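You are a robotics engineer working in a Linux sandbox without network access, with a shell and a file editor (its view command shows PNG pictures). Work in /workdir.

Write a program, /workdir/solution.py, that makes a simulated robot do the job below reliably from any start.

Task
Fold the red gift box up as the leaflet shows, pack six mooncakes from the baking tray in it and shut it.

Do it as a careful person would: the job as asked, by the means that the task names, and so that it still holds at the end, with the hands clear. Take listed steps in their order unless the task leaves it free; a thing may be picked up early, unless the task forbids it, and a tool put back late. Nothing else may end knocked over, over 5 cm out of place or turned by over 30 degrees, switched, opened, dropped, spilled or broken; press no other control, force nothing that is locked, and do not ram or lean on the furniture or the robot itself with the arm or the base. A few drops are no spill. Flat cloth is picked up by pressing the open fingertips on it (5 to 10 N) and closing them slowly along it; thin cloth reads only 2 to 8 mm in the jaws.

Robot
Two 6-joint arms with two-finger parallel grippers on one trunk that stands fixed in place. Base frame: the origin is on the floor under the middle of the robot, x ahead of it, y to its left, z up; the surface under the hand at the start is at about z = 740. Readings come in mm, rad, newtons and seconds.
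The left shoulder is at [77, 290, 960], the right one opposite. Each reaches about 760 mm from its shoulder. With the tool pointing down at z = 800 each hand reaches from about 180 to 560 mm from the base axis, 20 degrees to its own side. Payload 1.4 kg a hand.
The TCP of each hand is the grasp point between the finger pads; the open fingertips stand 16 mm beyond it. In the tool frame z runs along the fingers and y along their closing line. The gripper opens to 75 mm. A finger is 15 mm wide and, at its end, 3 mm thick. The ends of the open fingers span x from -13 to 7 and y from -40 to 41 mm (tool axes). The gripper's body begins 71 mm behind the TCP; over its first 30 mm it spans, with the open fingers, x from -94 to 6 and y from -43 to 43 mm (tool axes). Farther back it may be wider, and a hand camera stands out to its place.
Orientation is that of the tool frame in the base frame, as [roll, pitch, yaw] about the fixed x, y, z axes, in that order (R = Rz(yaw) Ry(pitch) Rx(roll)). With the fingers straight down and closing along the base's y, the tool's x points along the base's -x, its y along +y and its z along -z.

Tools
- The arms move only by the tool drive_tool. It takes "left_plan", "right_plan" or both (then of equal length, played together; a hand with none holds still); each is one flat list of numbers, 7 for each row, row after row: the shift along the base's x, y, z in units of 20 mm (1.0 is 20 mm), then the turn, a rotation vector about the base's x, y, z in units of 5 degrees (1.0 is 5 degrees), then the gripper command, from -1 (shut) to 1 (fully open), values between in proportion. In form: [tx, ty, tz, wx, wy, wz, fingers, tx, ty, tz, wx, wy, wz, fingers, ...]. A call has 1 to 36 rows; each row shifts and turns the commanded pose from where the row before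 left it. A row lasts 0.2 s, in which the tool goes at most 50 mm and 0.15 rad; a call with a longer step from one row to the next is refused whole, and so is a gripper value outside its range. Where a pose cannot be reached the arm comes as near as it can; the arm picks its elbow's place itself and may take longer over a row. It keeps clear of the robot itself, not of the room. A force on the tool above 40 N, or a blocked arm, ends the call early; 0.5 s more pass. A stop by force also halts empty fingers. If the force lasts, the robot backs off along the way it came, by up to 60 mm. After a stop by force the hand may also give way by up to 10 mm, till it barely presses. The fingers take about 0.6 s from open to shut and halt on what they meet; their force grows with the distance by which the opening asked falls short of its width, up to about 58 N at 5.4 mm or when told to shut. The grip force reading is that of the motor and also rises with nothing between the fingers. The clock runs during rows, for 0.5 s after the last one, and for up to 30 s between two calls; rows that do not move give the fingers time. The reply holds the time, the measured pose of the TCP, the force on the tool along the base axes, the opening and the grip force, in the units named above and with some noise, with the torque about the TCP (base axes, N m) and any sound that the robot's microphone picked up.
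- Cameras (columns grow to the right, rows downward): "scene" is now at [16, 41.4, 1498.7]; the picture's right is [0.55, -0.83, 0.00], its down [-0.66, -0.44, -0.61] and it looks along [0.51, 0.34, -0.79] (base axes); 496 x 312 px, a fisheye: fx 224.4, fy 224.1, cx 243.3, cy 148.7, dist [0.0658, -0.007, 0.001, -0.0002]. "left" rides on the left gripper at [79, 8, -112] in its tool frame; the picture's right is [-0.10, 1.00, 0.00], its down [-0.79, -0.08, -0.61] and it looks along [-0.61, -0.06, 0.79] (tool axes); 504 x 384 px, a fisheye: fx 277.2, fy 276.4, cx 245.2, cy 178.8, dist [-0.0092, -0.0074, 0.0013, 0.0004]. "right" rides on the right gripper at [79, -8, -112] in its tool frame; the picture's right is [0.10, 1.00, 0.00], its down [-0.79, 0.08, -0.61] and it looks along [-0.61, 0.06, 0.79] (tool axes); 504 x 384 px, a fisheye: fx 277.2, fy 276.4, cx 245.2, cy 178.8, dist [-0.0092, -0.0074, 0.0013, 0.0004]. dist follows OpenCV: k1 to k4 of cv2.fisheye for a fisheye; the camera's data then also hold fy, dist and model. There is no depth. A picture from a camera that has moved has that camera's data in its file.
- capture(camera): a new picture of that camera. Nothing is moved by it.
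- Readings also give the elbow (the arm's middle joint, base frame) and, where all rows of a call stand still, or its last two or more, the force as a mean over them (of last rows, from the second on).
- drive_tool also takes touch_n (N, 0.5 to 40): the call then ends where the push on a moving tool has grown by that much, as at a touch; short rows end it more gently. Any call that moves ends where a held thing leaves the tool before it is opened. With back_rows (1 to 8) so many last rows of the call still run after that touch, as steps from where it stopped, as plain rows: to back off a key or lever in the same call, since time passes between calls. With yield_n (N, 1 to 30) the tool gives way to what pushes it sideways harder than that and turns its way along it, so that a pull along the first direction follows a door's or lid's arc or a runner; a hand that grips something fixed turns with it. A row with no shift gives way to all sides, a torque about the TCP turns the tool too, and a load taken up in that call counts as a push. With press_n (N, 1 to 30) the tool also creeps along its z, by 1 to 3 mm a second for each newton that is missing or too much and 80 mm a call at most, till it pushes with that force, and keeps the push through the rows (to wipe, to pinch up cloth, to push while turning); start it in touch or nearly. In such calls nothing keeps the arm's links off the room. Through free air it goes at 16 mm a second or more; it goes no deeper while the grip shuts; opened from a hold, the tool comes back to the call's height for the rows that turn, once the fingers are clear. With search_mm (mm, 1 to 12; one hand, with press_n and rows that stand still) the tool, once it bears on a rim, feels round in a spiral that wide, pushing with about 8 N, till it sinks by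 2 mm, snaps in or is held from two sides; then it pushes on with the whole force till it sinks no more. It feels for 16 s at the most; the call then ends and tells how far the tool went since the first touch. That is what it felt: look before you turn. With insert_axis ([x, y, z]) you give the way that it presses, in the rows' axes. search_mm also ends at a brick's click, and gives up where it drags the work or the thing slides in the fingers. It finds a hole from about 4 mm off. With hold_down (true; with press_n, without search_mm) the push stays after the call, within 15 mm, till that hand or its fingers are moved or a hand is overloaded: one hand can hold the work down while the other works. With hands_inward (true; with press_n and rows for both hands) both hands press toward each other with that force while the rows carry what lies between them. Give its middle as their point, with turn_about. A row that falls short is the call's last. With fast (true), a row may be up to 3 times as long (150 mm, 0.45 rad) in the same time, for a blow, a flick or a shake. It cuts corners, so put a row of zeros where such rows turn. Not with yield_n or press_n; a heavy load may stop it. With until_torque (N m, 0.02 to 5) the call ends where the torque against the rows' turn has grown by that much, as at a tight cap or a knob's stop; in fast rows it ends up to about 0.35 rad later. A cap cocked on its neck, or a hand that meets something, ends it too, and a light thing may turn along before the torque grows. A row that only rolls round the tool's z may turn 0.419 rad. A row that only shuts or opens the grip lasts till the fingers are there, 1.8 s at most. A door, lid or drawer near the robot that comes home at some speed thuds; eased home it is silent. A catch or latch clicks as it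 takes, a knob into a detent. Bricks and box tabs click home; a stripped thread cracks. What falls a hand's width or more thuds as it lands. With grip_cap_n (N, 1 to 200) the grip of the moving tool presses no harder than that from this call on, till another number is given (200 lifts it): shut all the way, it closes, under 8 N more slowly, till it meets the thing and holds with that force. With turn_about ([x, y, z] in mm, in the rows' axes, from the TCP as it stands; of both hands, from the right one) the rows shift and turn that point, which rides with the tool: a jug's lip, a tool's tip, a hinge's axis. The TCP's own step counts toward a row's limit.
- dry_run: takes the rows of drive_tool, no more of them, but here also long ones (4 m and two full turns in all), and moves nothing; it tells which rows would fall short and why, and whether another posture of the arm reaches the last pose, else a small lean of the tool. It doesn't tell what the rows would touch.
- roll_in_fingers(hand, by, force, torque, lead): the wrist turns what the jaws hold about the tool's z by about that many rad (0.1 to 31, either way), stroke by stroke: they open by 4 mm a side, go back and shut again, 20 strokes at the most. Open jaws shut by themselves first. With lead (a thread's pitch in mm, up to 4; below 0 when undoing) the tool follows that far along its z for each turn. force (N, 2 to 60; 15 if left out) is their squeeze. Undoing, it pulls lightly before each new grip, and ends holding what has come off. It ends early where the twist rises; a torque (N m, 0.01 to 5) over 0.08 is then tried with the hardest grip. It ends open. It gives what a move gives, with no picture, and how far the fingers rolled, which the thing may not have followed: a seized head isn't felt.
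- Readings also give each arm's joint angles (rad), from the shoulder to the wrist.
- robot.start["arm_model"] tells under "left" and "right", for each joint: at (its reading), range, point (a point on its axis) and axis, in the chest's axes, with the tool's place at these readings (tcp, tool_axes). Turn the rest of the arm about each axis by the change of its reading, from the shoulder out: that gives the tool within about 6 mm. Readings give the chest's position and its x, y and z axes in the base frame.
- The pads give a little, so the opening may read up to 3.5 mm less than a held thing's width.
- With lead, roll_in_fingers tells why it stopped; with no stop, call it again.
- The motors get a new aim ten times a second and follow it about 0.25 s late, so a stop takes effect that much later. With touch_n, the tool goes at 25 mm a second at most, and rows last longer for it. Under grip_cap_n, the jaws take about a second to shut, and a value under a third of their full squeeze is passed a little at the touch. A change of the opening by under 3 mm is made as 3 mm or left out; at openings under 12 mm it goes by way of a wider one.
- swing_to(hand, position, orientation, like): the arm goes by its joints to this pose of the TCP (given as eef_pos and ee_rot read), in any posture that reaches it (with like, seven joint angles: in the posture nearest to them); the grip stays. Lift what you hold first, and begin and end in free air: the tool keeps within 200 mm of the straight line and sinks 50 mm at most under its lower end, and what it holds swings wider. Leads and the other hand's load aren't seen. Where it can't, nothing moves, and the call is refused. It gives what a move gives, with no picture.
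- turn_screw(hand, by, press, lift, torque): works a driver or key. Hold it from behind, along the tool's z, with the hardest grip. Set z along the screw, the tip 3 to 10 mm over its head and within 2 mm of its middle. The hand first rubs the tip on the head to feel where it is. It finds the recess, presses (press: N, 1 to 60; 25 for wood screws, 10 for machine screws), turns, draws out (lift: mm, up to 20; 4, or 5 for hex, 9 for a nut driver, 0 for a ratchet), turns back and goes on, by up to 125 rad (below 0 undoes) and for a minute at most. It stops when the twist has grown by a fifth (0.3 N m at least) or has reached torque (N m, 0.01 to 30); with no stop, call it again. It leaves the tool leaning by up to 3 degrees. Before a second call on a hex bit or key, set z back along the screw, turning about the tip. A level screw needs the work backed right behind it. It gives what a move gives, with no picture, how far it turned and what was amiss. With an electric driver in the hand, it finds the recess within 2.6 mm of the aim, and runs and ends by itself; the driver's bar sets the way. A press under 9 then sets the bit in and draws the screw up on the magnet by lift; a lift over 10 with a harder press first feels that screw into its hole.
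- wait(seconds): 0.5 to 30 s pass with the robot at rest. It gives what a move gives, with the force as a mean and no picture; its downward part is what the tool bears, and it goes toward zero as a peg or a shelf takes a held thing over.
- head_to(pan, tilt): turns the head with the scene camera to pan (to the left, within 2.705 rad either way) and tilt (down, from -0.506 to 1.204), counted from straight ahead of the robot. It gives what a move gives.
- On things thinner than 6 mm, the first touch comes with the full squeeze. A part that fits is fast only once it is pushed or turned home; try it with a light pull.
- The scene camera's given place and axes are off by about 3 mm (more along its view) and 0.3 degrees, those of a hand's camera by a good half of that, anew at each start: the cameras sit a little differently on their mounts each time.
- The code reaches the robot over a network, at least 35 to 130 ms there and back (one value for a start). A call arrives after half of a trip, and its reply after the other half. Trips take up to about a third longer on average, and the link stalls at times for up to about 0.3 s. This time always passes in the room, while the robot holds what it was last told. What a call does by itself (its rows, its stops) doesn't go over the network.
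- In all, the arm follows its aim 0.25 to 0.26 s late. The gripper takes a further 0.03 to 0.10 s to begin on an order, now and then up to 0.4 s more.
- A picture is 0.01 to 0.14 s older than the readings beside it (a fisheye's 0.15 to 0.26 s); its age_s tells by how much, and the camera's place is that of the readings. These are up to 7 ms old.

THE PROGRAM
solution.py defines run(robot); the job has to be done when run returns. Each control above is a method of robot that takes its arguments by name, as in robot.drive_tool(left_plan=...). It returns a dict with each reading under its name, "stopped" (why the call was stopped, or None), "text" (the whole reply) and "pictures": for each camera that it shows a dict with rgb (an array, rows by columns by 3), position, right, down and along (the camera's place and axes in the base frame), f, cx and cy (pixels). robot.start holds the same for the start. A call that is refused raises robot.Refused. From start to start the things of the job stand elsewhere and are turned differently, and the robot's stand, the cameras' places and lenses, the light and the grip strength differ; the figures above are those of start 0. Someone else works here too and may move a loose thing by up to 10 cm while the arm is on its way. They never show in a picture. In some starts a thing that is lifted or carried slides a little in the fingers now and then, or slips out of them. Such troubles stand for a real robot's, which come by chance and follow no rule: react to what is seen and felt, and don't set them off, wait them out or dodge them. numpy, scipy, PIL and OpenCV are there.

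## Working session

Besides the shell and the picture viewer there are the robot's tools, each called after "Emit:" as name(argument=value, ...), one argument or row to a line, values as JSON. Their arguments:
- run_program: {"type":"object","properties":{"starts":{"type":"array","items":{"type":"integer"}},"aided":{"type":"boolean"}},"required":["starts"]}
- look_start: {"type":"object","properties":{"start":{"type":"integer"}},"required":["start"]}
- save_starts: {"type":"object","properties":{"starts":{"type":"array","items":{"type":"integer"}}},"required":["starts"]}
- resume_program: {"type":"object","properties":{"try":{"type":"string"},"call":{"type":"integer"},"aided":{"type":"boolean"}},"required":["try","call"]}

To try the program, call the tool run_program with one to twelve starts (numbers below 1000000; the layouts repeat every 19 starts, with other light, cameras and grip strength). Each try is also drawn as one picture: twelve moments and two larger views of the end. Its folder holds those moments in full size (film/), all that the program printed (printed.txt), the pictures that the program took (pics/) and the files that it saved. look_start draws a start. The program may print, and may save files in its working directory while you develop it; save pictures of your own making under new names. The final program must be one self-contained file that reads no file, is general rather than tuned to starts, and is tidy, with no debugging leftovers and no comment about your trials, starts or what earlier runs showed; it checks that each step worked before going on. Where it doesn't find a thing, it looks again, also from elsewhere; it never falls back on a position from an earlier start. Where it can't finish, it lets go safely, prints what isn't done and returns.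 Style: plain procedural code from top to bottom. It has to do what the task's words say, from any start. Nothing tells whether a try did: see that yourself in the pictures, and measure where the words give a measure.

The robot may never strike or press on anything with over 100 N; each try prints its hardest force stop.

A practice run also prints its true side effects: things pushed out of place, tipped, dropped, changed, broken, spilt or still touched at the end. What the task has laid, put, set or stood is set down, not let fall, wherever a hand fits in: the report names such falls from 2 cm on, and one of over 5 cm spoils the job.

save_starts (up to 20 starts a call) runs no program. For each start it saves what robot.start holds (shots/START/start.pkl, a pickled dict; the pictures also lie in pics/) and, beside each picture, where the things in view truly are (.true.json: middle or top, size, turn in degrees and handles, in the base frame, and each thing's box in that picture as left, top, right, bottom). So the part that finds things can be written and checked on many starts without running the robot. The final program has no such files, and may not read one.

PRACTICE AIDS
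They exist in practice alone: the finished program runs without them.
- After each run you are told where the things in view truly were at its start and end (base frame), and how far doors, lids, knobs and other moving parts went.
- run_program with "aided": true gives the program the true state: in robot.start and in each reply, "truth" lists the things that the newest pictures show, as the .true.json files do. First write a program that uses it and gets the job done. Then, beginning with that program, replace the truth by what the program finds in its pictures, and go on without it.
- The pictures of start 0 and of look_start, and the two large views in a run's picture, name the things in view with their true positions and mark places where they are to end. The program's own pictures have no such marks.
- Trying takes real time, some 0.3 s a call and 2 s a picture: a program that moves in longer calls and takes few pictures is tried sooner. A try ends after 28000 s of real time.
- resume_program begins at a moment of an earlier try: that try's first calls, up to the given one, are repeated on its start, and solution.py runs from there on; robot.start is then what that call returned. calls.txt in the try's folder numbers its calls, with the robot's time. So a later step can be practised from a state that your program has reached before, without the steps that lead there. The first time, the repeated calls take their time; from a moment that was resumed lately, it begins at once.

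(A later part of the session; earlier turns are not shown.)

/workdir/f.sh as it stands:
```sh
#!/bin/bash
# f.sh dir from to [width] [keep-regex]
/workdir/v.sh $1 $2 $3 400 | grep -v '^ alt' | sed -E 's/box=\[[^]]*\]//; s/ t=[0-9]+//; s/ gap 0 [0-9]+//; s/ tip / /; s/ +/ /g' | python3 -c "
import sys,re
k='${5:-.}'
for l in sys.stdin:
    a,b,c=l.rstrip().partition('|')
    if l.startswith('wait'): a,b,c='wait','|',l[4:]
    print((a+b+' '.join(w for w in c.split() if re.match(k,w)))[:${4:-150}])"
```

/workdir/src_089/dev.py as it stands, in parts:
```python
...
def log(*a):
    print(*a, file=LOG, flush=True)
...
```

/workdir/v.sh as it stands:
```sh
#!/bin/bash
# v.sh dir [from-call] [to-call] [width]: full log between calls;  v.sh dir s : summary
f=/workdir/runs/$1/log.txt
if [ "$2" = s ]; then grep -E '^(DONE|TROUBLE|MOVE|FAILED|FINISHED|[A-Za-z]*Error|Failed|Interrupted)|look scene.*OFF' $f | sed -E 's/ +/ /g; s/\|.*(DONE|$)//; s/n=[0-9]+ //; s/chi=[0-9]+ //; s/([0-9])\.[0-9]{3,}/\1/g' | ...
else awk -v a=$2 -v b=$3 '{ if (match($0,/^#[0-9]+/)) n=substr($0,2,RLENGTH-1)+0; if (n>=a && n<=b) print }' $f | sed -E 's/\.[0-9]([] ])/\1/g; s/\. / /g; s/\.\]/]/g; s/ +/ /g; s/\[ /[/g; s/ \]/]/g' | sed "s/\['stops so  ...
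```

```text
truly, parts that move: red gift box front wall turns from 90 (shut) to 0 (open) degrees: -0 at the start, -0 to 90.6 on the way, 22.8 at the end; red gift box left side turns from 90 (shut) to 0 (open) degrees: 0 at the start, 0 to 147.7 on the way, 84.8 at the end; red gift box wall top turns from 90 (shut) to 0 (open) degrees: -0 at the start, -1.9 to 97.2 on the way, 30.3 at the end; red gift box left front ear turns from 90 (shut) to 0 (open) degrees: -0 at the start, -32.6 to 147.6 on the way, 84.6 at the end; red gift box inner wall turns from 90 (shut) to 0 (open) degrees: -0 at the start, -0.9 to 109.9 on the way, 51.9 at the end; red gift box back wall turns from 90 (shut) to 0 (open) degrees: -0 at the start, -1.4 to 10.7 on the way, -0 at the end; red gift box left back ear turns from 90 (shut) to 0 (open) degrees: 0 at the start, -32.6 to 152.1 on the way, 26 at the end; red gift box right side turns from 90 (shut) to 0 (open) degrees: 0 at the start, 0 to 147 on the way, 88.3 at the end
Broken off while rolling the front wall over the ears: a stroke was cut short.
Broken off while rolling the front wall over the ears: a stroke was cut short.
Broken off while rolling the front wall over the ears: a panel has moved.
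Broken off while rolling the front wall over the ears: the arm cannot follow.

start 32: the program ran to its end; ended at 1399 s after 666 calls; force stops 1, the hardest at 40 N; side effects: none; picture: runs/089_start32/film.png
truly, at the start (base frame, mm): red gift box middle [252.0, 163.0, 741.0], turned -54.0 degrees; mooncake middle [496.0, -74.0, 756.0], turned -81.0 degrees; red gift box inside top [254.0, 164.0, 743.0], turned -54.0 degrees; mooncake middle [443.0, -133.0, 756.0], turned -98.0 degrees; mooncake middle [503.0, -187.0, 756.0], turned -132.0 degrees; mooncake middle [383.0, -80.0, 756.0], turned -64.0 degrees; mooncake middle [556.0, -127.0, 756.0], turned -115.0 degrees; mooncake middle [437.0, -20.0, 756.0], turned -47.0 degrees; red gift box back wall middle [335.0, 222.0, 741.0], turned to -0.0 degrees (shut 90.0, open 0.0); red gift box right side middle [326.0, 60.0, 741.0], turned to 0.0 degrees (shut 90.0, open 0.0); red gift box right back ear middle [408.0, 119.0, 741.0], turned to 0.0 degrees (shut 90.0, open 0.0); red gift box front wall middle [170.0, 104.0, 741.0], turned to -0.0 degrees (shut 90.0, open 0.0); red gift box right front ear middle [243.0, 1.0, 741.0], turned to -0.0 degrees (shut 90.0, open 0.0); red gift box wall top middle [148.0, 88.0, 741.0], turned to -0.0 degrees (shut 90.0, open 0.0); red gift box left side middle [179.0, 265.0, 741.0], turned to 0.0 degrees (shut 90.0, open 0.0); red gift box lid middle [413.0, 278.0, 741.0], turned to 0.0 degrees (shut 90.0, open 0.0)
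truly, at the end (base frame, mm): red gift box left lid wing middle [305.0, 223.0, 775.0], turned to 101.4 degrees (shut 90.0, open 0.0); red gift box left side middle [297.0, 228.0, 766.0], turned to 90.1 degrees (shut 90.0, open 0.0); gift box leaflet middle [282.0, 681.0, 873.0], turned -57.0 degrees; red gift box lid middle [364.0, 151.0, 794.0], turned to 90.2 degrees (shut 90.0, open 0.0); red gift box back wall middle [421.0, 194.0, 766.0], turned to 87.3 degrees (shut 90.0, open 0.0); red gift box wall top middle [300.0, 102.0, 791.0], turned to 83.2 degrees (shut 90.0, open 0.0); baking tray middle [470.0, -104.0, 746.0], turned 48.0 degrees; red gift box lid flap middle [306.0, 107.0, 777.0], turned to 88.2 degrees (shut 90.0, open 0.0); red gift box inner wall middle [303.0, 105.0, 767.0], turned to 96.9 degrees (shut 90.0, open 0.0); red gift box front wall middle [297.0, 100.0, 766.0], turned to 89.5 degrees (shut 90.0, open 0.0); red gift box right lid wing middle [418.0, 73.0, 775.0], turned to 97.6 degrees (shut 90.0, open 0.0); red gift box right side middle [420.0, 66.0, 766.0], turned to 89.0 degrees (shut 90.0, open 0.0)
truly, parts that move: red gift box back wall turns from 90 (shut) to 0 (open) degrees: -0 at the start, -1.3 to 90.5 on the way, 87.3 at the end; red gift box right side turns from 90 (shut) to 0 (open) degrees: 0 at the start, 0 to 144.5 on the way, 89 at the end; red gift box right back ear turns from 90 (shut) to 0 (open) degrees: 0 at the start, -23.3 to 150.3 on the way, 89.4 at the end; red gift box front wall turns from 90 (shut) to 0 (open) degrees: -0 at the start, -0 to 90.7 on the way, 89.5 at the end; red gift box right front ear turns from 90 (shut) to 0 (open) degrees: -0 at the start, -23.3 to 143.8 on the way, 89.6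 at the end; red gift box wall top turns from 90 (shut) to 0 (open) degrees: -0 at the start, -0 to 97.8 on the way, 83.2 at the end; red gift box left side turns from 90 (shut) to 0 (open) degrees: 0 at the start, 0 to 154.3 on the way, 90.1 at the end; red gift box lid turns from 90 (shut) to 0 (open) degrees: 0 at the start, -0.8 to 90.2 on the way, 90.2 at the end
Broken off while folding the left front ear in: a stroke was cut short.
```

```bash
cd /workdir; for s in 23 30 31 27; do echo "--- $s"; ./s.sh 089_start$s | cut -c1-150; done
```

```text
--- 23
#16 mrfs mv |  
#21 lls | ls=12 
#36 lrs | ls=17 rs=12 
#52 flsu | ls=93 lfe=-33 lbe=-33 
#89 frsu | rs=88 rfe=-14 rbe=-14 
#131 flbei | ls=84 lbe=84 
#158 frbei | rs=83 rbe=88 
#187 flfei | lfe=86 
#214 frfei | rfe=80 
#242 sfw | ls=90 front=28 
#254 rfwoe !swcs@303 un un | rs=88 rfe=85 front=51 inner=23 top=52 ~inner=12/23
#315 rfwoe | rfe=80 front=24 inner=18 top=43 ~inner=8/18
#352 rfwoe | front=12 ~inner=1/17
#392 rfwoe !swcs@419 un | ls=84 lfe=78 top=48 ~top=60/48 ~inner=9/20
#429 sfw | ls=90 lfe=85 front=22 ~top=58/48 ~inner=10/20
#438 rfwoe mv !swcs@500 un un | rfe=85 front=47 inner=49 top=53 
#513 rfwoe !swcs@544 un | rfe=80 front=20 ~top=42/55 ~inner=61/50
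#553 rfwoe !swcs@612 un | rs=79 rfe=65 front=28 inner=38 ~top=39/56 ~inner=56/38 ~rfe=79/65
#621 rfwoe !phm@623 |  ~top=37/56 ~inner=56/38
#625 rfwoe un | rs=60 lfe=92 rfe=88 front=11 inner=76 top=89 ~top=56/89 ~inner=60/76
FAILED
--- 30
#16 mrfs |  
#16 lls | ls=12 
#29 lrs | ls=17 rs=12 
#45 flsu | ls=84 
#81 frsu | rs=88 rfe=-16 rbe=-16 
#125 flbei | ls=75 lbe=85 
#153 frbei !swcs@176 un |  
#184 frbei !swcs@202 un | rbe=2 
#210 frbei | rs=82 rbe=86 
#239 flfei | lfe=86 
#267 frfei | rfe=85 
#294 sfw | rs=89 front=30 
#306 rfwoe !swcs@340 un un | ls=88 front=53 inner=65 top=53 
#353 rfwoe | ls=84 rs=72 rfe=81 front=13 inner=53 top=44 ~front=29/13 ~inner=33/53
#400 rfwoe un | rs=66 rfe=85 inner=96 top=74 ~top=57/74
#451 rfwoe !pothf@451 |  ~top=55/74
#452 rfwoe !pothf@452 |  ~top=54/74
#453 rfwoe !pothf@453 |  ~top=54/74
#454 rfwoe !pothf@454 |  ~top=54/74
#455 rfwoe !pothf@455 |  ~top=53/74
#456 rfwoe !pothf@456 |  ~top=53/74
FAILED
--- 31
#16 mrfs |  
#16 lls | ls=12 
#29 lrs | ls=16 rs=11 
#45 flsu | ls=88 lbe=-16 lfe=-16 
#81 frsu | rs=88 rfe=-14 rbe=-14 
#117 flbei | ls=82 lbe=87 
#145 frbei | rs=83 rbe=87 
#173 flfei mv un | lfe=86 
#216 frfei | rs=79 rfe=85 
#242 sfw | rs=88 front=28 
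#254 rfwoe !swcs@298 un un | ls=89 lbe=32 front=51 top=56 inner=57 
#310 rfwoe !swcs@354 un un | lbe=26 ~lbe=85/26
#367 rfwoe | front=36 top=21 inner=28 ~front=45/36 ~top=4/20 ~inner=4/28 ~lbe=85/26
#420 rfwoe !phm@435 | ls=86 lbe=9 ~top=49/21 ~inner=3/28 ~lbe=85/26
#440 rfwoe mv un un | rs=71 front=13 top=30 inner=49 ~top=63/30 ~inner=16/49
#493 sfw | front=23 ~top=59/30 ~inner=19/49
#502 rfwoe un | front=12 inner=54 ~top=59/31 ~inner=27/54 ~lbe=85/27
#548 sfw | front=23 ~top=55/31 ~inner=31/54
#557 rfwoe un | rs=85 front=12 ~top=55/30 ~inner=29/52 ~lbe=84/27
#602 sfw | front=23 ~top=51/30 ~inner=31/52
#611 rfwoe !acf@621 |  ~top=51/30 ~inner=32/52 ~lbe=84/26
FAILED
--- 27
#16 mrfs |  
#16 lls | ls=12 
#29 lrs |  
#45 lrs |  
#61 lrs |  
#77 lrs |  
#93 lrs |  
#109 lrs |  
FAILED
```

```bash
cd /workdir; ./f.sh 089_start23 254 304 165 '(front|top|inner|lfe|rfe|ls|rs)=' | cut -c1-165
```

```text
#255 l [-172 244 243] e [-1 -0 -0] [] F [1 1 1] gap 75 0 |ls=90 front=28
#256 look scene n=337 ok=1.00 chi=4 mis=4669 box [406 138 -9] err [-10 0 0] |ls=90 front=28
#254 look left n=125 ok=0.98 chi=4 mis=2278 box [406 138 -9] err [-9 0 0] |
DONE starting the front wall call 256 t 589 |lfe=86 ls=90 front=28
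===== rolling the front wall over the ears
 place [450 130 10] 5 23.0
PLAN 0 lock l z[-0 -0 -0]x[-0 0 -0] hold ('right side', (-10, -118)) z[0 0 -1]x[-1 0 0]
#257 r [-6 -97 107] e [3 4 4] [] F [-2 -4 0] gap 49 0 |rs=81 rfe=80
#258 look right n=140 ok=0.99 chi=4 mis=-990 box [406 138 -9] err [-9 0 0] |rs=81 rfe=80
#260 r [-10 -101 20] e [-0 -0 2] [] F [-1 -2 1] gap 49 0 |rs=81 rfe=80
#261 r [-10 -102 19] e [-0 -0 1] [] F [-1 -2 1] gap 2 50 |rs=90 rfe=84 front=25
#262 r [-10 -100 19] e [-0 1 1] [90] F [-3 -4 14] gap 2 50 |rs=90 rfe=84 front=25
#263 l [-185 44 86] e [2 2 1] [] F [1 0 -0] gap 13 0 |rs=90 rfe=84 front=25
#264 look left n=140 ok=0.70 chi=3 mis=-1437 box [403 139 -9] err [-11 2 0] OFF front=31/25 |rs=90 rfe=84 front=25
#265 look scene n=96 ok=1.00 chi=1 mis=6685 box [403 139 -9] err [-11 2 0] OFF front=31/25 |rs=90 rfe=85 front=25
#267 l [-180 18 32] e [1 0 0] [31, 0, 0] F [-1 -1 0] gap 13 0 |rs=90 inner=1 top=1 front=26
#268 l [-166 17 55] e [-1 -0 1] [45, 0, 0] F [-2 -0 -0] gap 13 0 |rs=90 inner=2 top=2 rfe=86 front=40
#269 l [-146 17 72] e [-3 -2 1] [60, 0, 0] F [-5 0 0] gap 13 0 |rs=90 inner=5 top=5 rfe=87 front=51
#270 l [-117 17 85] e [1 -3 3] [75, 0, 0] F [-5 -1 2] gap 13 0 |rs=90 inner=7 top=8 rfe=88 front=67 lfe=88
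#271 l [-83 17 87] e [9 -5 3] [90, 0, 0] F [-6 0 3] gap 13 0 |rs=90 inner=7 top=8 rfe=89 front=86 lfe=89
#272 l [-72 22 84] e [6 -10 1] [90, 15, 0] F [-6 -1 0] gap 13 0 |rs=90 inner=9 top=12 rfe=90 front=90 lfe=90
#273 l [-77 27 83] e [-0 -8 2] [90, 30, 0] F [-5 -3 2] gap 25 0 |rs=90 inner=9 top=12 rfe=90 front=90 lfe=90
#274 l [-80 28 82] e [-5 -8 4] [90, 45, 0] F [-4 -0 5] gap 38 0 |rs=90 inner=12 top=16 rfe=90 front=91 lfe=90
#275 l [-80 28 82] e [-5 -7 2] [90, 45, 0] F [-7 -2 5] gap 38 0 |rs=90 inner=12 top=16 rfe=90 front=91 lfe=90
#276 l [-79 28 82] e [-6 -7 1] [90, 45, 0] F [-7 -2 4] gap 38 0 |rs=90 inner=12 top=18 rfe=90 front=91 lfe=90
#277 l [-74 28 75] e [-2 -7 -1] [90, 60, 0] F [-5 -2 4] gap 49 0 |rs=90 inner=13 top=43 front=91 rfe=90 lfe=90
#278 l [-61 31 64] e [11 -3 -4] [90, 75, 0] F [-4 -1 4] gap 61 0 |rs=90 top=70 inner=11 front=90 lfe=91 rfe=90
#279 l [-56 31 64] e [21 -1 -1] [90, 75, 0] F [3 -0 2] gap 61 0 |rs=90 inner=10 top=71 front=90 lfe=90 rfe=90
#280 l [-57 30 65] e [26 -0 4] [90, 75, 0] F [2 0 3] gap 61 0 |rs=90 inner=10 top=70 front=89 lfe=90 rfe=90
#281 l [-61 30 55] e [20 -0 5] [90, 90, 0] F [1 1 4] gap 61 0 |rs=90 top=88 inner=10 front=85 lfe=89 rfe=89
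#282 l [-62 30 55] e [20 -0 3] [90, 90, 0] F [0 1 3] gap 61 0 |rs=90 top=88 inner=10 front=85 lfe=89 rfe=89
#283 l [-63 30 54] e [18 -0 1] [90, 90, 0] F [1 2 3] gap 61 0 |rs=90 top=90 inner=10 front=84 lfe=89 rfe=89
#284 l [-59 29 48] e [17 0 3] [90, 90, 15] F [-0 2 6] gap 51 0 |rs=90 top=93 inner=14 front=84 lfe=89 rfe=89
#285 l [-59 29 48] e [17 0 3] [90, 90, 15] F [-1 1 5] gap 51 0 |rs=90 top=93 inner=14 front=84 lfe=89 rfe=89
#286 l [-59 29 48] e [17 0 3] [90, 90, 15] F [-0 2 5] gap 51 0 |rs=90 top=93 inner=14 front=84 lfe=89 rfe=89
#287 l [-56 29 45] e [18 0 7] [90, 90, 30] F [1 2 8] gap 43 0 |rs=90 top=91 inner=21 front=85 lfe=89 rfe=89
#288 l [-57 29 43] e [17 0 6] [90, 90, 30] F [0 2 7] gap 43 0 |rs=90 top=90 inner=26 front=85 lfe=89 rfe=89
#289 l [-57 29 43] e [17 0 6] [90, 90, 30] F [-0 2 6] gap 43 0 |rs=90 top=90 inner=26 front=85 lfe=89 rfe=89
#290 l [-61 27 67] e [9 -0 -3] [90, 70, 0] F [-1 -0 1] gap 58 0 |rs=90 inner=14 top=71 front=83 lfe=89 rfe=89
#291 l [-55 27 54] e [13 -0 -3] [90, 90, 0] F [-1 0 2] gap 62 0 |rs=90 top=82 inner=15 front=89 lfe=90 rfe=90
#292 l [-62 27 52] e [11 -1 -3] [90, 90, 0] F [3 -0 1] gap 62 0 |rs=90 top=90 inner=17 front=82 lfe=89 rfe=89
#293 l [-60 27 49] e [12 -1 3] [90, 90, 15] F [-0 0 6] gap 55 0 |rs=90 top=88 inner=22 front=81 lfe=89 rfe=89
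#294 l [-57 26 46] e [16 -2 8] [90, 90, 30] F [-0 -0 7] gap 47 0 |rs=90 inner=31 top=84 front=81 lfe=89 rfe=89
#295 l [-57 27 43] e [16 -3 7] [90, 90, 30] F [-0 -1 9] gap 47 0 |rs=90 top=81 inner=38 front=82 lfe=89 rfe=89
#296 l [-57 27 42] e [16 -4 6] [90, 90, 30] F [-1 -1 9] gap 47 0 |rs=90 top=80 inner=40 front=82 lfe=89 rfe=89
#297 l [-60 26 69] e [6 -1 -3] [90, 70, 0] F [-1 0 1] gap 58 0 |rs=90 inner=21 top=69 front=79 rfe=89 lfe=89
#298 l [-54 26 55] e [10 -1 -2] [90, 90, 0] F [-1 0 2] gap 62 0 |rs=90 inner=24 top=77 front=84 lfe=89 rfe=89
#299 l [-58 27 54] e [10 -1 -1] [90, 90, 0] F [3 -0 0] gap 62 0 |rs=90 inner=25 top=82 front=80 lfe=89 rfe=89
#300 l [-59 27 49] e [10 -1 3] [90, 90, 15] F [0 -0 5] gap 59 0 |rs=90 inner=31 top=82 front=78 lfe=89 rfe=89
#301 l [-55 27 45] e [16 -2 9] [90, 90, 30] F [-1 0 8] gap 50 0 |rs=90 inner=40 top=77 front=79 lfe=89 rfe=89
#302 l [-55 27 43] e [16 -3 9] [90, 90, 30] F [0 -0 9] gap 50 0 |rs=90 inner=45 top=75 front=80 lfe=89 rfe=89
#303 l [-55 27 41] e [16 -4 7] [90, 90, 30] F [-0 -0 9] gap 50 0 |rs=90 inner=50 top=72 front=80 lfe=89 rfe=89
TROUBLE a stroke was cut short
#304 l [-52 48 105] e [-0 -1 -1] [] F [-0 0 -1] gap 50 0 |rs=90 rfe=88 inner=23 lfe=87 top=52 front=51
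```

```bash
cd /workdir; ./f.sh 089_start30 306 341 165 '(front|top|inner|lfe|rfe|ls|rs)=' | cut -c1-165
```

```text
#307 l [-27 261 240] e [-3 2 -3] [] F [0 -1 0] gap 74 0 |front=30
#308 look scene n=293 ok=0.99 chi=8 mis=8493 box [399 179 20] err [-14 4 0] |front=30
#306 look left n=151 ok=0.98 chi=11 mis=-1332 box [400 179 20] err [-13 4 0] |rs=89 rfe=85
DONE starting the front wall call 308 t 706 |lfe=85 ls=76 front=30
===== rolling the front wall over the ears
PLAN 0 lock r z[-0 0 -0]x[-0 -0 -0] hold ('left side', (-10, 118)) z[0 0 -1]x[-1 0 0]
#309 l [-10 104 104] e [-0 3 1] [] F [-0 0 2] gap 49 0 |rfe=85
#310 look left n=152 ok=0.99 chi=7 mis=-2073 box [400 179 20] err [-13 4 0] |rfe=85
#312 l [-11 101 16] e [-1 0 -1] [] F [0 0 1] gap 49 0 |rfe=85
#313 l [-12 101 16] e [-2 -0 -1] [] F [0 0 3] gap 2 53 |ls=90 rfe=84
#314 l [-11 102 15] e [-1 1 -2] [90] F [-1 -0 12] gap 2 52 |ls=90 rfe=84
#315 r [-187 -46 86] e [-1 -3 -0] [] F [-2 -1 -0] gap 13 0 |ls=90 rfe=84
#316 look right n=140 ok=0.87 chi=9 mis=-1750 box [400 178 20] err [-12 4 0] |ls=90 rfe=84
#318 r [-180 -16 33] e [0 1 0] [31, 0, 1] F [-3 0 0] gap 13 0 |ls=90 inner=1 top=1 front=30 rfe=84
#319 r [-163 -15 54] e [0 3 0] [46, 0, 1] F [-7 -3 0] gap 13 0 |ls=90 inner=2 top=3 lfe=87 front=44 rfe=85
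#320 r [-139 -16 72] e [2 4 0] [60, 0, 1] F [-8 -1 -0] gap 13 0 |ls=90 inner=4 top=5 lfe=88 front=58 rfe=86
#321 r [-117 -16 82] e [0 6 -0] [75, 0, 1] F [-9 -2 -0] gap 13 0 |ls=90 inner=5 top=6 lfe=89 front=70 rfe=87
#322 r [-92 -17 87] e [-0 6 0] [90, 0, 1] F [-6 -1 -1] gap 13 0 |ls=90 inner=5 top=6 lfe=89 front=85 rfe=89 rs=87
#323 r [-71 -26 87] e [7 7 1] [90, 15, 1] F [-12 -2 -0] gap 13 0 |ls=90 inner=9 top=11 lfe=90 front=90 rfe=90 rs=87
#324 r [-74 -27 88] e [1 8 6] [90, 30, 1] F [-1 3 3] gap 26 0 |ls=90 inner=10 top=12 lfe=90 front=90 rfe=90 rs=87
#325 r [-73 -27 85] e [2 8 9] [90, 45, 1] F [-0 3 6] gap 38 0 |ls=90 inner=13 top=22 lfe=90 front=90 rfe=90 rs=87
#326 r [-69 -27 73] e [8 8 3] [90, 60, 1] F [-6 -1 3] gap 51 0 |ls=90 inner=13 top=48 front=91 lfe=91 rfe=91 rs=87
#327 r [-68 -27 61] e [12 7 -0] [90, 75, 1] F [1 3 4] gap 61 0 |ls=90 top=73 inner=12 front=90 rfe=93 lfe=91 rs=88
#328 r [-68 -27 61] e [11 7 8] [90, 90, 1] F [-3 -1 5] gap 61 0 |ls=90 top=74 inner=12 front=90 rfe=93 lfe=91 rs=88
#329 r [-63 -26 52] e [15 6 7] [90, 90, 16] F [-2 -0 3] gap 51 0 |ls=90 top=88 inner=11 front=90 rfe=92 lfe=90 rs=89
#330 r [-62 -26 47] e [14 6 9] [90, 90, 31] F [-1 0 7] gap 43 0 |ls=90 top=97 inner=14 front=88 rfe=90 lfe=90 rs=90
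#331 r [-65 -27 64] e [5 0 -5] [90, 70, 1] F [-0 -0 2] gap 59 0 |ls=90 top=80 inner=5 front=85 rfe=89 lfe=89 rs=89
#332 r [-61 -27 48] e [6 0 -9] [90, 90, 1] F [-4 -0 4] gap 61 0 |ls=90 top=96 inner=8 front=90 rfe=90 lfe=90 rs=90
#333 r [-60 -27 46] e [6 1 -1] [90, 90, 16] F [-2 -0 3] gap 54 0 |ls=90 top=97 inner=12 front=89 rfe=90 lfe=90 rs=90
#334 r [-60 -26 39] e [8 2 0] [90, 90, 31] F [5 4 6] gap 46 0 |ls=90 top=98 inner=26 front=89 rfe=90 lfe=90 rs=90
#335 r [-61 -26 38] e [7 2 -0] [90, 90, 31] F [-1 0 5] gap 28 7 |ls=90 top=98 inner=36 front=90 rfe=90 lfe=90 rs=90
#336 r [-63 -25 20] e [2 2 10] [90, 84, 60, 90, 90, 90, 90] F [0 0 16] gap 28 6 |ls=90 inner=60 front=90 top=98 rfe=90 lfe=90 rs=90
#337 r [-68 -28 20] e [-1 0 10] [90, 84, 60, 90, 90, 90, 90] F [-5 -2 17] gap 11 52 |ls=90 inner=110 front=90 top=70 rfe=90 lfe=90 rs=90
#338 r [-71 -30 7] e [-5 -2 -2] [90, 84, 60, 90, 90, 90, 90] F [0 0 12] gap 20 0 |ls=90 front=90 inner=109 rfe=90 top=70 lfe=90 rs=90
#339 r [-71 -30 7] e [-5 -2 -2] [] F [-4 -2 15] gap 20 0 |ls=90 front=90 inner=109 rfe=90 top=70 lfe=90 rs=90
#340 r [-63 -30 9] e [3 -2 -0] [] F [-1 -1 2] gap 9 53 stopped in row 7 (right hand): the arm was blocked; the commanded pose is now the measured one |ls=90 front=90
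TROUBLE a stroke was cut short
#341 l [-8 100 17] e 0 F [0 0 0] gap 14 0 |ls=90 front=90 inner=112 rfe=90 top=68 lfe=90 rs=90
```

```bash
cd /workdir; ./f.sh 089_start31 262 300 175 '(front|top|inner|lfe|rfe|ls|rs|lbe)=' | cut -c1-175;  grep "PLAN.*lock" runs/089_start*/log.txt | cut -c10-140
```

```text
#262 l [32 99 19] e [-2 -2 1] [90] F [-3 1 15] gap 2 52 |ls=89 lbe=13
#263 r [-193 -27 86] e [0 0 2] [] F [1 -1 -0] gap 14 0 |ls=89 lbe=13 rfe=84
#264 look right n=116 ok=0.97 chi=16 mis=-1554 box [407 221 43] err [-9 1 0] OFF lbe=85/13 |ls=89 lbe=13 rfe=84
#266 r [-179 -26 29] e [-6 1 1] [31, 0, 0] F [-6 -0 2] gap 13 0 |ls=89 inner=1 lbe=13 top=1 front=30 rfe=84
#267 r [-156 -26 56] e [2 1 6] [45, 0, 0] F [-7 -0 2] gap 13 0 |ls=89 inner=4 top=4 lbe=13 front=46 rfe=84 lfe=86
#268 r [-135 -26 69] e [2 2 4] [60, 0, 0] F [-6 -0 0] gap 14 0 |ls=89 inner=5 top=6 lbe=13 front=58 rfe=86 lfe=87
#269 r [-115 -26 78] e [-2 4 2] [75, 0, 0] F [-6 0 -1] gap 14 0 |inner=5 ls=89 top=6 lbe=13 front=69 rfe=87 lfe=88
#270 r [-87 -26 83] e [-0 4 2] [90, 0, 0] F [-9 -0 -0] gap 14 0 |inner=5 ls=90 top=6 lbe=13 front=86 rfe=89 lfe=89
#271 r [-75 -27 81] e [1 4 0] [90, 15, 0] F [-14 -0 -1] gap 13 0 |inner=9 ls=90 top=10 lbe=13 front=90 rfe=90 lfe=90
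#272 r [-77 -28 81] e [-2 4 3] [90, 30, 0] F [-3 1 3] gap 25 0 |inner=10 ls=90 top=13 lbe=13 front=90 rfe=90 lfe=90
#273 r [-75 -28 76] e [-1 3 3] [90, 45, 0] F [-9 0 3] gap 37 0 |ls=90 inner=13 top=25 lbe=13 front=91 rfe=91 lfe=90
#274 r [-66 -29 64] e [6 3 -0] [90, 60, 0] F [3 1 4] gap 50 0 |top=50 ls=90 inner=13 front=91 lbe=14 rfe=92 lfe=90 rs=86
#275 r [-65 -28 53] e [12 2 -0] [90, 75, 0] F [3 1 3] gap 62 0 |top=67 ls=90 inner=12 front=91 lbe=14 rfe=94 lfe=91 rs=87
#276 r [-64 -28 50] e [14 2 6] [90, 90, 0] F [5 1 3] gap 62 0 |top=72 ls=90 inner=12 front=90 rfe=94 lbe=14 lfe=91 rs=87
#277 r [-67 -27 52] e [16 2 9] [90, 90, 0] F [8 2 2] gap 62 1 |top=72 ls=90 inner=10 front=88 rfe=90 lbe=14 lfe=90 rs=87
#278 r [-62 -27 45] e [18 1 10] [90, 90, 15] F [-3 -0 4] gap 51 0 |top=85 inner=11 ls=90 front=88 rfe=92 lbe=14 lfe=90 rs=88
#279 r [-64 -27 39] e [16 1 4] [90, 90, 15] F [-3 -1 4] gap 51 0 |top=94 inner=11 ls=90 front=86 rfe=89 lbe=14 lfe=89 rs=90
#280 r [-60 -26 40] e [18 1 11] [90, 90, 30] F [-5 -1 4] gap 42 0 |top=96 inner=9 ls=90 front=87 rfe=89 lbe=13 lfe=89 rs=90
#281 r [-59 -26 41] e [19 2 12] [90, 90, 30] F [2 -0 5] gap 42 0 |top=96 inner=10 ls=90 front=87 rfe=89 lbe=13 lfe=89 rs=90
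#282 r [-59 -26 39] e [19 1 10] [90, 90, 30] F [2 0 5] gap 42 1 |top=97 inner=12 ls=90 front=87 rfe=90 lbe=13 lfe=90 rs=90
#283 r [-61 -26 38] e [18 1 9] [90, 90, 30] F [0 0 7] gap 28 7 |top=97 inner=22 ls=90 front=88 rfe=90 lbe=12 lfe=90 rs=90
#284 r [-59 -28 4] e [7 -0 -6] [90, 84, 60, 90, 90, 90, 90] F [2 1 0] gap 27 3 stopped in row 5 (right hand): the held thing left the tool; the commanded pose is now the measu
#285 l [33 101 20] e [-0 -3 2] [90] F [0 -0 -0] gap 2 51 stopped in row 2 (right hand): the held thing left the tool; the commanded pose is now the measured one |inner=62 fron
#285 r [-59 -27 3] e [7 0 -6] [90, 84, 60, 90, 90, 90, 90] F [-6 -1 1] gap 27 3 stopped in row 2 (right hand): the held thing left the tool; the commanded pose is now the meas
#286 l [33 101 19] e [-0 -2 1] [90] F [1 0 16] gap 2 52 |inner=62 front=89 ls=90 top=97 rfe=90 lbe=12 lfe=90 rs=90
#286 r [-59 -27 3] e [7 0 -6] [90, 84, 60, 90, 90, 90, 90] F [1 0 9] gap 26 1 |inner=62 front=89 ls=90 top=97 rfe=90 lbe=12 lfe=90 rs=90
#287 r [-64 -28 3] e [2 -0 -6] [90, 84, 60, 90, 90, 90, 90] F [2 0 12] gap 15 48 |front=89 inner=98 ls=90 top=74 rfe=90 lbe=12 lfe=90 rs=90
#288 r [-62 -28 3] e [3 -0 -6] [90, 84, 60, 90, 90, 90, 90] F [3 0 11] gap 24 1 |front=88 inner=90 ls=90 top=74 rfe=90 lbe=12 lfe=90 rs=90
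#289 r [-63 -28 2] e [3 -0 -7] [] F [-0 0 11] gap 24 0 |front=88 inner=90 ls=90 top=75 rfe=90 lbe=12 lfe=90 rs=90
#290 r [-67 -28 2] e [-0 -0 -7] [] F [3 0 12] gap 15 51 |front=89 inner=99 ls=90 top=73 rfe=90 lbe=10 lfe=90 rs=90
#291 r [-65 -28 2] e [0 -0 -7] [] F [4 0 11] gap 24 0 |front=88 inner=91 ls=90 top=74 rfe=90 lbe=10 lfe=90 rs=90
#292 r [-65 -28 3] e [1 -0 -6] [] F [3 0 12] gap 24 0 |front=88 inner=91 ls=90 top=74 rfe=90 lbe=10 lfe=90 rs=90
#293 r [-68 -28 2] e [-2 -0 -7] [] F [-3 -0 13] gap 15 52 |front=89 inner=98 ls=90 top=73 rfe=90 lbe=9 lfe=90 rs=90
#294 r [-69 -28 2] e [-2 -0 -7] [] F [3 1 14] gap 24 0 |front=89 inner=93 ls=90 top=74 rfe=90 lbe=9 lfe=90 rs=90
#295 r [-68 -28 3] e [-2 -0 -6] [] F [1 -0 16] gap 24 0 |front=89 inner=93 ls=90 top=75 rfe=90 lbe=9 lfe=90 rs=90
#296 r [-69 -28 3] e [-3 -0 -6] [] F [-1 0 16] gap 15 52 |front=89 inner=98 ls=90 rfe=90 top=74 lbe=8 lfe=90 rs=90
#297 r [-73 -28 3] e [-7 -0 -7] [] F [0 0 17] gap 24 0 |front=89 inner=95 ls=90 rfe=90 top=75 lbe=8 lfe=90 rs=90
#298 r [-74 -28 2] e [-8 -0 -7] [] F [6 0 17] gap 24 0 |front=89 inner=94 ls=90 rfe=90 top=76 lbe=8 lfe=90 rs=90
TROUBLE a stroke was cut short
#299 l [38 105 3] e [4 1 -14] [90] F [2 -2 9] gap 14 0 |front=89 inner=94 ls=90 rfe=90 top=76 lbe=10 lfe=90 rs=90
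#300 l [44 100 82] e [1 -1 -5] [] F [1 -0 -1] gap 14 0 |front=89 inner=89 rfe=90 top=78 lbe=31 ls=89 lfe=90 rs=90
start19/log.txt:PLAN    0 lock r  z[ 0.   0.4 -0.9]x[-0.  -0.9 -0.4] hold ('left side', (-10, 118)) z[ 0.  0. -1.]x[-1.  0.  0.]
start20/log.txt:PLAN    0 lock r  z[ 0.   0.6 -0.8]x[ 0.  -0.8 -0.6] hold ('left side', (-10, 118)) z[ 0.  0. -1.]x[-1.  0.  0.]
start23/log.txt:PLAN    0 lock l  z[-0.1 -0.4 -0.9]x[-0.1  0.9 -0.4] hold ('right side', (-10, -118)) z[ 0.  0. -1.]x[-1.  0.  0.]
start23/log.txt:PLAN    0 lock l  z[ 0.  -0.2 -1. ]x[ 0.   1.  -0.2] hold ('right side', (35, -118)) z[ 0.2  0.  -1. ]x[-1.   0.  -
start23/log.txt:PLAN    0 lock l  z[ 0.  -0.2 -1. ]x[-0.   1.  -0.2] hold ('right side', (35, -118)) z[ 0.2  0.  -1. ]x[-1.   0.  -
start23/log.txt:PLAN    0 lock l  z[ 0.  -0.2 -1. ]x[ 0.  -1.   0.2] hold ('right side', (-10, -118)) z[ 0.2  0.  -1. ]x[-1.   0.  
start23/log.txt:PLAN    0 lock l  z[-0.  -0.4 -0.9]x[ 0.   0.9 -0.4] hold ('right side', (-10, -118)) z[ 0.2  0.  -1. ]x[-1.   0.  
start23/log.txt:PLAN    0 lock l  z[-0.  -0.4 -0.9]x[ 0.   0.9 -0.4] hold ('right side', (-10, -118)) z[ 0.2  0.  -1. ]x[-1.   0.  
start23/log.txt:PLAN    0 lock r  z[-0.   0.6 -0.8]x[ 0.  -0.8 -0.6] hold ('left side', (-35, 118)) z[ 0.  0. -1.]x[-1.  0.  0.]
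start23/log.txt:PLAN    0 lock l  z[-0.  -0.2 -1. ]x[-0.  -1.   0.2] hold ('right side', (15, -118)) z[ 0.4  0.  -0.9]x[-0.9  0.  -
start23/log.txt:PLAN    0 lock r  z[-0.   0.6 -0.8]x[ 0.  -0.8 -0.6] hold ('left side', (-35, 118)) z[ 0.  0. -1.]x[-1.  0.  0.]
start24/log.txt:PLAN    0 lock r  z[ 0.   0.4 -0.9]x[ 0.  -0.9 -0.4] hold ('left side', (-10, 118)) z[ 0.  0. -1.]x[-1.  0.  0.]
start25/log.txt:PLAN    0 lock r  z[-0.   0.2 -1. ]x[ 0.  -1.  -0.2] hold ('left side', (35, 118)) z[ 0.  0. -1.]x[-1.  0.  0.]
start29/log.txt:PLAN    0 lock r  z[-0.   0.2 -1. ]x[0.  1.  0.2] hold ('left side', (-10, 118)) z[ 0.  0. -1.]x[-1.  0.  0.]
start30/log.txt:PLAN    0 lock r  z[-0.1  0.4 -0.9]x[-0.1 -0.9 -0.4] hold ('left side', (-10, 118)) z[ 0.  0. -1.]x[-1.  0.  0.]
start30/log.txt:PLAN    0 lock r  z[-0.   0.2 -1. ]x[ 0.  -1.  -0.2] hold ('left side', (15, 118)) z[ 0.  0. -1.]x[-1.  0.  0.]
start30/log.txt:PLAN    0 lock r  z[ 0.   0.2 -1. ]x[-0.  -1.  -0.2] hold ('left side', (15, 118)) z[ 0.  0. -1.]x[-1.  0.  0.]
start31/log.txt:PLAN    0 lock r  z[ 0.1 -0.  -1. ]x[0. 1. 0.] hold ('left side', (35, 118)) z[-0.2  0.  -1. ]x[-1.   0.   0.2]
start31/log.txt:PLAN    0 lock r  z[ 0.1  0.  -1. ]x[ 0.  1. -0.] hold ('left side', (35, 118)) z[-0.2  0.  -1. ]x[-1.   0.   0.2]
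start31/log.txt:PLAN    0 lock r  z[ 0.   0.2 -1. ]x[-0.  -1.  -0.2] hold ('left side', (15, 118)) z[ 0.  0. -1.]x[-1.  0.  0.]
start31/log.txt:PLAN    0 lock r  z[ 0.1 -0.  -1. ]x[-0.  1. -0.] hold ('left side', (35, 118)) z[-0.2  0.  -1. ]x[-1.   0.   0.2]
start31/log.txt:PLAN    0 lock r  z[ 0.1  0.2 -1. ]x[ 0.  -1.  -0.2] hold ('left side', (-10, 118)) z[ 0.  0. -1.]x[-1.  0.  0.]
start31/log.txt:PLAN    0 lock r  z[ 0.1  0.4 -0.9]x[ 0.1 -0.9 -0.4] hold ('left side', (-10, 118)) z[ 0.  0. -1.]x[-1.  0.  0.]
start31/log.txt:PLAN    0 lock r  z[ 0.1  0.2 -1. ]x[ 0.  -1.  -0.2] hold ('left side', (-10, 118)) z[ 0.  0. -1.]x[-1.  0.  0.]
start31/log.txt:PLAN    0 lock r  z[ 0.1  0.  -1. ]x[ 0.  1. -0.] hold ('left side', (35, 118)) z[-0.2  0.  -1. ]x[-1.   0.   0.2]
start32/log.txt:PLAN    0 lock r  z[-0.   0.4 -0.9]x[-0.  -0.9 -0.4] hold ('left side', (15, 118)) z[ 0.  0. -1.]x[-1.  0.  0.]
```

```bash
cd /workdir; cat > tmp/rl.py <<'EOF'
import sys,re,numpy as np
for s in sys.argv[1:]:
    L=open(f'/workdir/runs/{s}/log.txt').read().split('\n')
    i=[k for k,l in enumerate(L) if l.startswith('===== rolling')][0]
    out=[]; b0=None; st={}
    for l in L[i+1:]:
        if l.startswith(('=====','TROUBLE','DONE')): break
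        for k,v in re.findall(r'(\w+)=(-?\d+)(?= |$)',l.split('|')[-1]): st[k]=v
        m=re.match(r'#(\d+) t=\d+ (\w) tip \[([^]]*)\] e (\[[^]]*\]|0) (\[[^]]*\])?.*gap ([\d.]+)',l); b=re.search(r'box=\[([^]]*)\]',l)
        if not m or not b: continue
        b=np.array(b[1].split(),float); tip=np.array(m[3].split(),float)
        if tip[0]<-170: b0=b
        if b0 is None or int(st.get('top',0))<40: continue
        a=np.radians(b0[3]); d=(b[0]-b0[0])*np.cos(a)+(b[1]-b0[1])*np.sin(a)
        e=m[4].strip('[]').split()
        out.append(f"u{tip[0]:.0f}({float(e[0]):+.0f}) z{tip[2]:.0f} g{float(m[6]):.0f} d{d:+.0f}/{b[3]-b0[3]:+.0f} {st['front']}/{st['top']}/{st['inner']}")
    print(s[4:]+':',' ; '.join(out[:13]))
EOF
python3 tmp/rl.py 089_start{19,20,23,24,25,29,30,31,32}
```

```text
start19: u-73(+3) z71 g51 d+7/+2 91/40/13 ; u-70(+8) z60 g62 d+8/+2 91/66/12 ; u-71(+7) z54 g62 d+8/+2 91/80/12 ; u-66(+8) z46 g52 d+8/+2 91/97/11 ; u-62(+11) z44 g44 d+8/+2 91/98/14 ; u-69(+2) z63 g59 d+8/+2 86/74/4 ; u-66(+3) z51 g62 d+8/+2 90/90/6 ; u-64(+3) z43 g55 d+8/+2 88/98/14 ; u-59(+8) z42 g47 d+8/+2 88/98/14 ; u-66(+1) z66 g59 d+8/+2 83/76/4 ; u-60(+5) z50 g61 d+8/+2 88/93/6 ; u-61(+4) z44 g59 d+8/+2 87/97/13 ; u-57(+9) z42 g50 d+8/+2 87/98/14
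start20: u-70(+14) z72 g53 d+3/+1 91/50/13 ; u-68(+17) z63 g62 d+3/+1 91/64/13 ; u-68(+16) z57 g62 d+3/+1 90/77/12 ; u-62(+16) z47 g50 d+3/+1 90/96/11 ; u-60(+18) z46 g43 d+3/+1 89/97/12 ; u-60(+17) z45 g43 d+3/+1 89/98/13 ; u-59(+19) z44 g43 d+3/+1 89/98/14 ; u-67(+4) z64 g61 d+3/+1 85/79/5 ; u-61(+7) z50 g61 d+3/+1 90/92/7 ; u-60(+8) z44 g54 d+3/+1 88/98/14 ; u-58(+12) z41 g47 d+3/+1 88/98/19 ; u-56(+18) z36 g47 d+3/+1 88/98/23 ; u-56(+18) z32 g47 d+3/+1 88/98/26
start23: u-74(-3) z75 g50 d+3/-1 91/43/13 ; u-61(+12) z64 g61 d+4/-1 90/70/11 ; u-56(+21) z65 g62 d+4/-1 90/71/10 ; u-58(+26) z66 g62 d+4/-1 89/70/10 ; u-62(+20) z55 g62 d+4/-1 85/88/10 ; u-62(+20) z55 g62 d+4/-1 85/88/10 ; u-63(+19) z54 g62 d+4/-1 84/90/10 ; u-60(+17) z48 g52 d+3/-1 84/93/14 ; u-60(+17) z49 g52 d+3/-1 84/93/14 ; u-60(+17) z49 g52 d+3/-1 84/93/14 ; u-56(+19) z45 g44 d+3/-1 85/91/21 ; u-57(+18) z43 g44 d+3/-1 85/90/26 ; u-57(+18) z43 g44 d+3/-1 85/90/26
start24: u-70(+2) z70 g50 d+7/+2 91/49/12 ; u-69(+5) z59 g62 d+7/+2 91/69/12 ; u-69(+4) z60 g62 d+7/+2 91/71/10 ; u-63(+7) z47 g52 d+7/+2 91/94/10 ; u-62(+9) z45 g44 d+7/+2 89/97/12 ; u-65(+6) z67 g57 d+7/+2 88/69/4 ; u-61(+8) z52 g60 d+7/+2 90/87/6 ; u-62(+8) z42 g56 d+7/+2 89/98/13 ; u-59(+11) z41 g47 d+7/+1 90/98/16 ; u-61(+6) z68 g58 d+6/+1 85/73/5 ; u-56(+9) z50 g61 d+6/+1 88/90/8 ; u-58(+10) z39 g61 d+6/+1 88/97/15 ; u-55(+14) z38 g51 d+6/+1 88/97/17
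start25: u-68(+5) z66 g50 d+4/+2 91/52/13 ; u-69(+7) z60 g62 d+4/+2 91/66/12 ; u-70(+6) z57 g62 d+4/+2 91/70/12 ; u-64(+10) z42 g52 d+4/+2 91/97/12 ; u-61(+12) z41 g44 d+4/+2 91/98/13 ; u-65(+6) z62 g58 d+4/+2 86/77/4 ; u-60(+9) z46 g61 d+4/+2 90/92/7 ; u-61(+9) z42 g55 d+4/+2 88/97/10 ; u-60(+11) z38 g47 d+3/+2 88/98/17 ; u-60(+10) z38 g28 d+3/+1 89/98/28 ; u-60(+7) z4 g27 d+3/+1 89/97/61 ; u38(+3) z18 g2 d+3/+1 89/97/61 ; u-59(+8) z5 g27 d+3/+1 89/97/61
start29: u-68(+10) z68 g51 d+3/+1 91/51/13 ; u-67(+15) z59 g62 d+3/+1 91/68/13 ; u-67(+16) z56 g62 d+3/+1 90/74/12 ; u-65(+15) z45 g51 d+3/+1 87/96/11 ; u-62(+17) z44 g44 d+3/+1 87/97/12 ; u-65(+6) z65 g60 d+3/+1 88/72/4 ; u-62(+7) z48 g63 d+3/+1 90/90/7 ; u-61(+8) z42 g54 d+3/+1 88/97/14 ; u-59(+11) z38 g46 d+3/+1 88/97/20 ; u-59(+11) z38 g26 d+3/+1 88/97/32 ; u-7(+0) z17 g2 d+3/+1 88/97/32 ; u-59(+11) z38 g26 d+3/+1 88/97/32 ; u-59(+8) z10 g26 d+3/+1 89/97/62
start30: u-69(+9) z73 g51 d+5/+2 91/48/13 ; u-68(+13) z61 g62 d+5/+2 90/73/12 ; u-68(+12) z61 g62 d+5/+2 90/74/12 ; u-63(+15) z53 g51 d+5/+2 90/88/11 ; u-63(+15) z47 g44 d+5/+2 88/97/14 ; u-65(+5) z65 g59 d+5/+2 85/80/5 ; u-62(+7) z48 g62 d+5/+2 90/96/8 ; u-60(+7) z47 g55 d+5/+2 89/97/12 ; u-60(+8) z39 g46 d+5/+1 89/98/26 ; u-61(+7) z39 g28 d+4/+1 90/98/36 ; u-64(+3) z20 g28 d+4/+1 90/98/60 ; u-68(-2) z20 g11 d+4/+1 90/70/110 ; u-72(-5) z8 g20 d+4/+1 90/70/109
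start31: u-66(+7) z65 g50 d+4/+2 91/50/13 ; u-65(+12) z54 g62 d+4/+2 91/67/12 ; u-64(+14) z50 g62 d+4/+2 90/72/12 ; u-68(+16) z52 g62 d+4/+2 88/72/10 ; u-62(+19) z45 g51 d+4/+2 88/85/11 ; u-64(+17) z40 g51 d+4/+2 86/94/11 ; u-60(+19) z41 g42 d+4/+2 87/96/9 ; u-60(+19) z41 g42 d+4/+2 87/96/10 ; u-60(+19) z39 g42 d+4/+2 87/97/12 ; u-61(+18) z38 g28 d+4/+2 88/97/22 ; u-59(+7) z4 g27 d+4/+2 89/97/62 ; u34(-0) z21 g2 d+4/+2 89/97/62 ; u-59(+7) z4 g27 d+4/+2 89/97/62
start32: u-72(+5) z72 g50 d+2/+1 91/45/13 ; u-70(+9) z59 g62 d+2/+1 91/69/12 ; u-70(+8) z56 g62 d+2/+1 91/74/12 ; u-66(+10) z45 g52 d+2/+1 90/93/11 ; u-64(+10) z44 g44 d+2/+1 88/97/11 ; u-65(+11) z38 g44 d+2/+1 88/98/24 ; u-62(+14) z38 g28 d+2/+1 88/98/29 ; u-62(+5) z5 g27 d+2/+1 89/97/61 ; u17(+1) z19 g2 d+2/+1 89/97/61 ; u-63(+4) z5 g27 d+2/+1 89/97/61 ; u-69(-3) z5 g8 d+2/+1 90/72/108 ; u-79(-9) z5 g22 d+2/+1 90/74/106 ; u-80(-8) z11 g26 d+2/+1 90/77/102
```

```bash
cd /workdir; ./f.sh 089_start27 29 45 150 '(ls|rs|back)=' | cut -c1-150; grep PLAN runs/089_start27/log.txt | cut -c1-150;  grep -h -A4 "lifting the right" runs/089_start{19,20,29,31,32}/log.txt | grep PLAN | cut -c1-150
```

```text
#30 r [-292 -468 146] e [-0 0 -0] [] F [1 -1 0] gap 75 0 |ls=12
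#31 l [53 164 257] e [-0 -0 -1] [] F [-2 0 -1] gap 74 0 |ls=12
#32 look scene n=212 ok=1.00 chi=5 mis=4142 box [337 202 29] err [-5 -0 0] |ls=12
#29 look right n=164 ok=0.98 chi=4 mis=328 box [336 202 29] err [-6 -0 0] |
DONE lifting the left side call 32 t 92 |ls=12
===== lifting the right side
PLAN 0 lift l (45, 151) z[-0 -0 -1]x[-1 -0 0] hold ((0, -126),) z[0 0 -1]x[0 1 0]
#33 r [-0 -122 103] e [-0 -2 1] [] F [-4 0 -1] |
#34 look right n=153 ok=0.97 chi=3 mis=153 box [336 201 29] err [-6 -1 0] |
#36 r [-5 -118 1] e [-5 2 -2] [] F [-0 -1 17] |
#37 l [45 139 72] e [-0 -0 -1] [] F [1 0 2] gap 34 0 |
#38 look left n=105 ok=0.92 chi=1 mis=6999 box [337 202 29] err [-5 -0 0] |
#40 l [44 140 3] e [-0 0 -0] [] F [2 -0 6] gap 34 0 |
#41 l [51 51 150] e [6 -24 -7] [40] F [-3 2 -1] gap 34 0 |rs=0 ls=15
wait|rs=0 ls=15
#43 l [42 140 107] e [-2 -3 0] [10] F [-0 -0 -2] gap 34 0 |rs=0 ls=15
#44 r [-1 -102 98] e [-1 0 -5] [] F [2 1 -2] |rs=0 ls=15
#45 look left n=126 ok=0.97 chi=2 mis=8732 box [337 202 29] err [-5 -1 0] |
===== lifting the right side
PLAN 0 lift l (45, 151) z[-0 -0 -1]x[-1 -0 0] hold ((0, -126),) z[0 0 -1]x[0 1 0]
PLAN    0 lift r (0, -151) z[ 0.5  0.2 -0.9]x[-0.9  0.1 -0.5] hold ((0, 126),) z[ 0.  0. -1.]x[-0.7 -0.7  0. ]
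PLAN    0 lift l (45, 151) z[-0.  -0.2 -1. ]x[-1. -0.  0.] hold ((0, -126),) z[ 0.   0.2 -1. ]x[0.  1.  0.2]
PLAN    0 lift l (45, 151) z[-0.  -0.2 -1. ]x[-1. -0.  0.] hold ((0, -126),) z[ 0.   0.2 -1. ]x[0.  1.  0.2]
PLAN    0 lift l (45, 151) z[ 0.  -0.2 -1. ]x[-1.  0. -0.] hold ((0, -126),) z[ 0.   0.2 -1. ]x[0.  1.  0.2]
PLAN    0 lift l (45, 151) z[ 0.  -0.2 -1. ]x[-1.  0.  0.] hold ((0, -126),) z[ 0.   0.2 -1. ]x[0.  1.  0.2]
PLAN    0 lift l (45, 151) z[-0.  -0.2 -1. ]x[-1. -0.  0.] hold ((0, -126),) z[ 0.   0.2 -1. ]x[0.  1.  0.2]
PLAN    0 lift l (45, 151) z[-0.2 -0.2 -1. ]x[-1.   0.   0.2] hold ((0, -126),) z[ 0.   0.2 -1. ]x[0.  1.  0.2]
PLAN    0 lift l (0, 151) z[ 0.  -0.2 -1. ]x[-1.  0. -0.] hold ((0, -126),) z[ 0.  0. -1.]x[ 0.7 -0.7  0. ]
PLAN    0 sweep l (0, 151) z[ 0.  -0.2 -1. ]x[-0.5 -0.9  0.2] hold ((0, -66),) z[ 0.2  0.2 -1. ]x[-1.   0.  -0.2]
PLAN    0 lift l (45, 151) z[ 0.  -0.2 -1. ]x[-1.  0. -0.] hold ((0, -126),) z[ 0.2  0.2 -1. ]x[-0.   1.   0.2]
PLAN    0 sweep l (0, 151) z[ 0.  -0.2 -1. ]x[-0.5 -0.9  0.2] hold ((0, -66),) z[ 0.3  0.3 -0.9]x[-0.7  0.7  0. ]
PLAN    0 lift l (0, 151) z[ 0.  -0.2 -1. ]x[-1.  0.  0.] hold ((0, -126),) z[ 0.  0. -1.]x[ 0.7 -0.7  0. ]
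PLAN    0 sweep l (0, 151) z[ 0.  -0.2 -1. ]x[-0.2 -1.   0.2] hold ((0, -66),) z[ 0.2  0.2 -1. ]x[-0.7  0.7  0. ]
PLAN    0 lift l (45, 151) z[-0.2 -0.2 -1. ]x[-1.   0.   0.2] hold ((-35, -126),) z[ 0.2  0.2 -1. ]x[-0.   1.   0.2]
PLAN    0 sweep l (0, 151) z[-0.3 -0.  -0.9]x[-0.7 -0.6  0.3] hold ((0, -66),) z[ 0.5  0.  -0.9]x[-0.6  0.7 -0.3]
PLAN    0 lift l (45, 151) z[-0.  -0.2 -1. ]x[-1. -0.  0.] hold ((0, -126),) z[ 0.2  0.  -1. ]x[0. 1. 0.]
PLAN    0 sweep l (0, 151) z[ 0.  -0.2 -1. ]x[-0.8 -0.6  0.1] hold ((-42, -66),) z[ 0.2  0.  -1. ]x[-0.7  0.7 -0.2]
```

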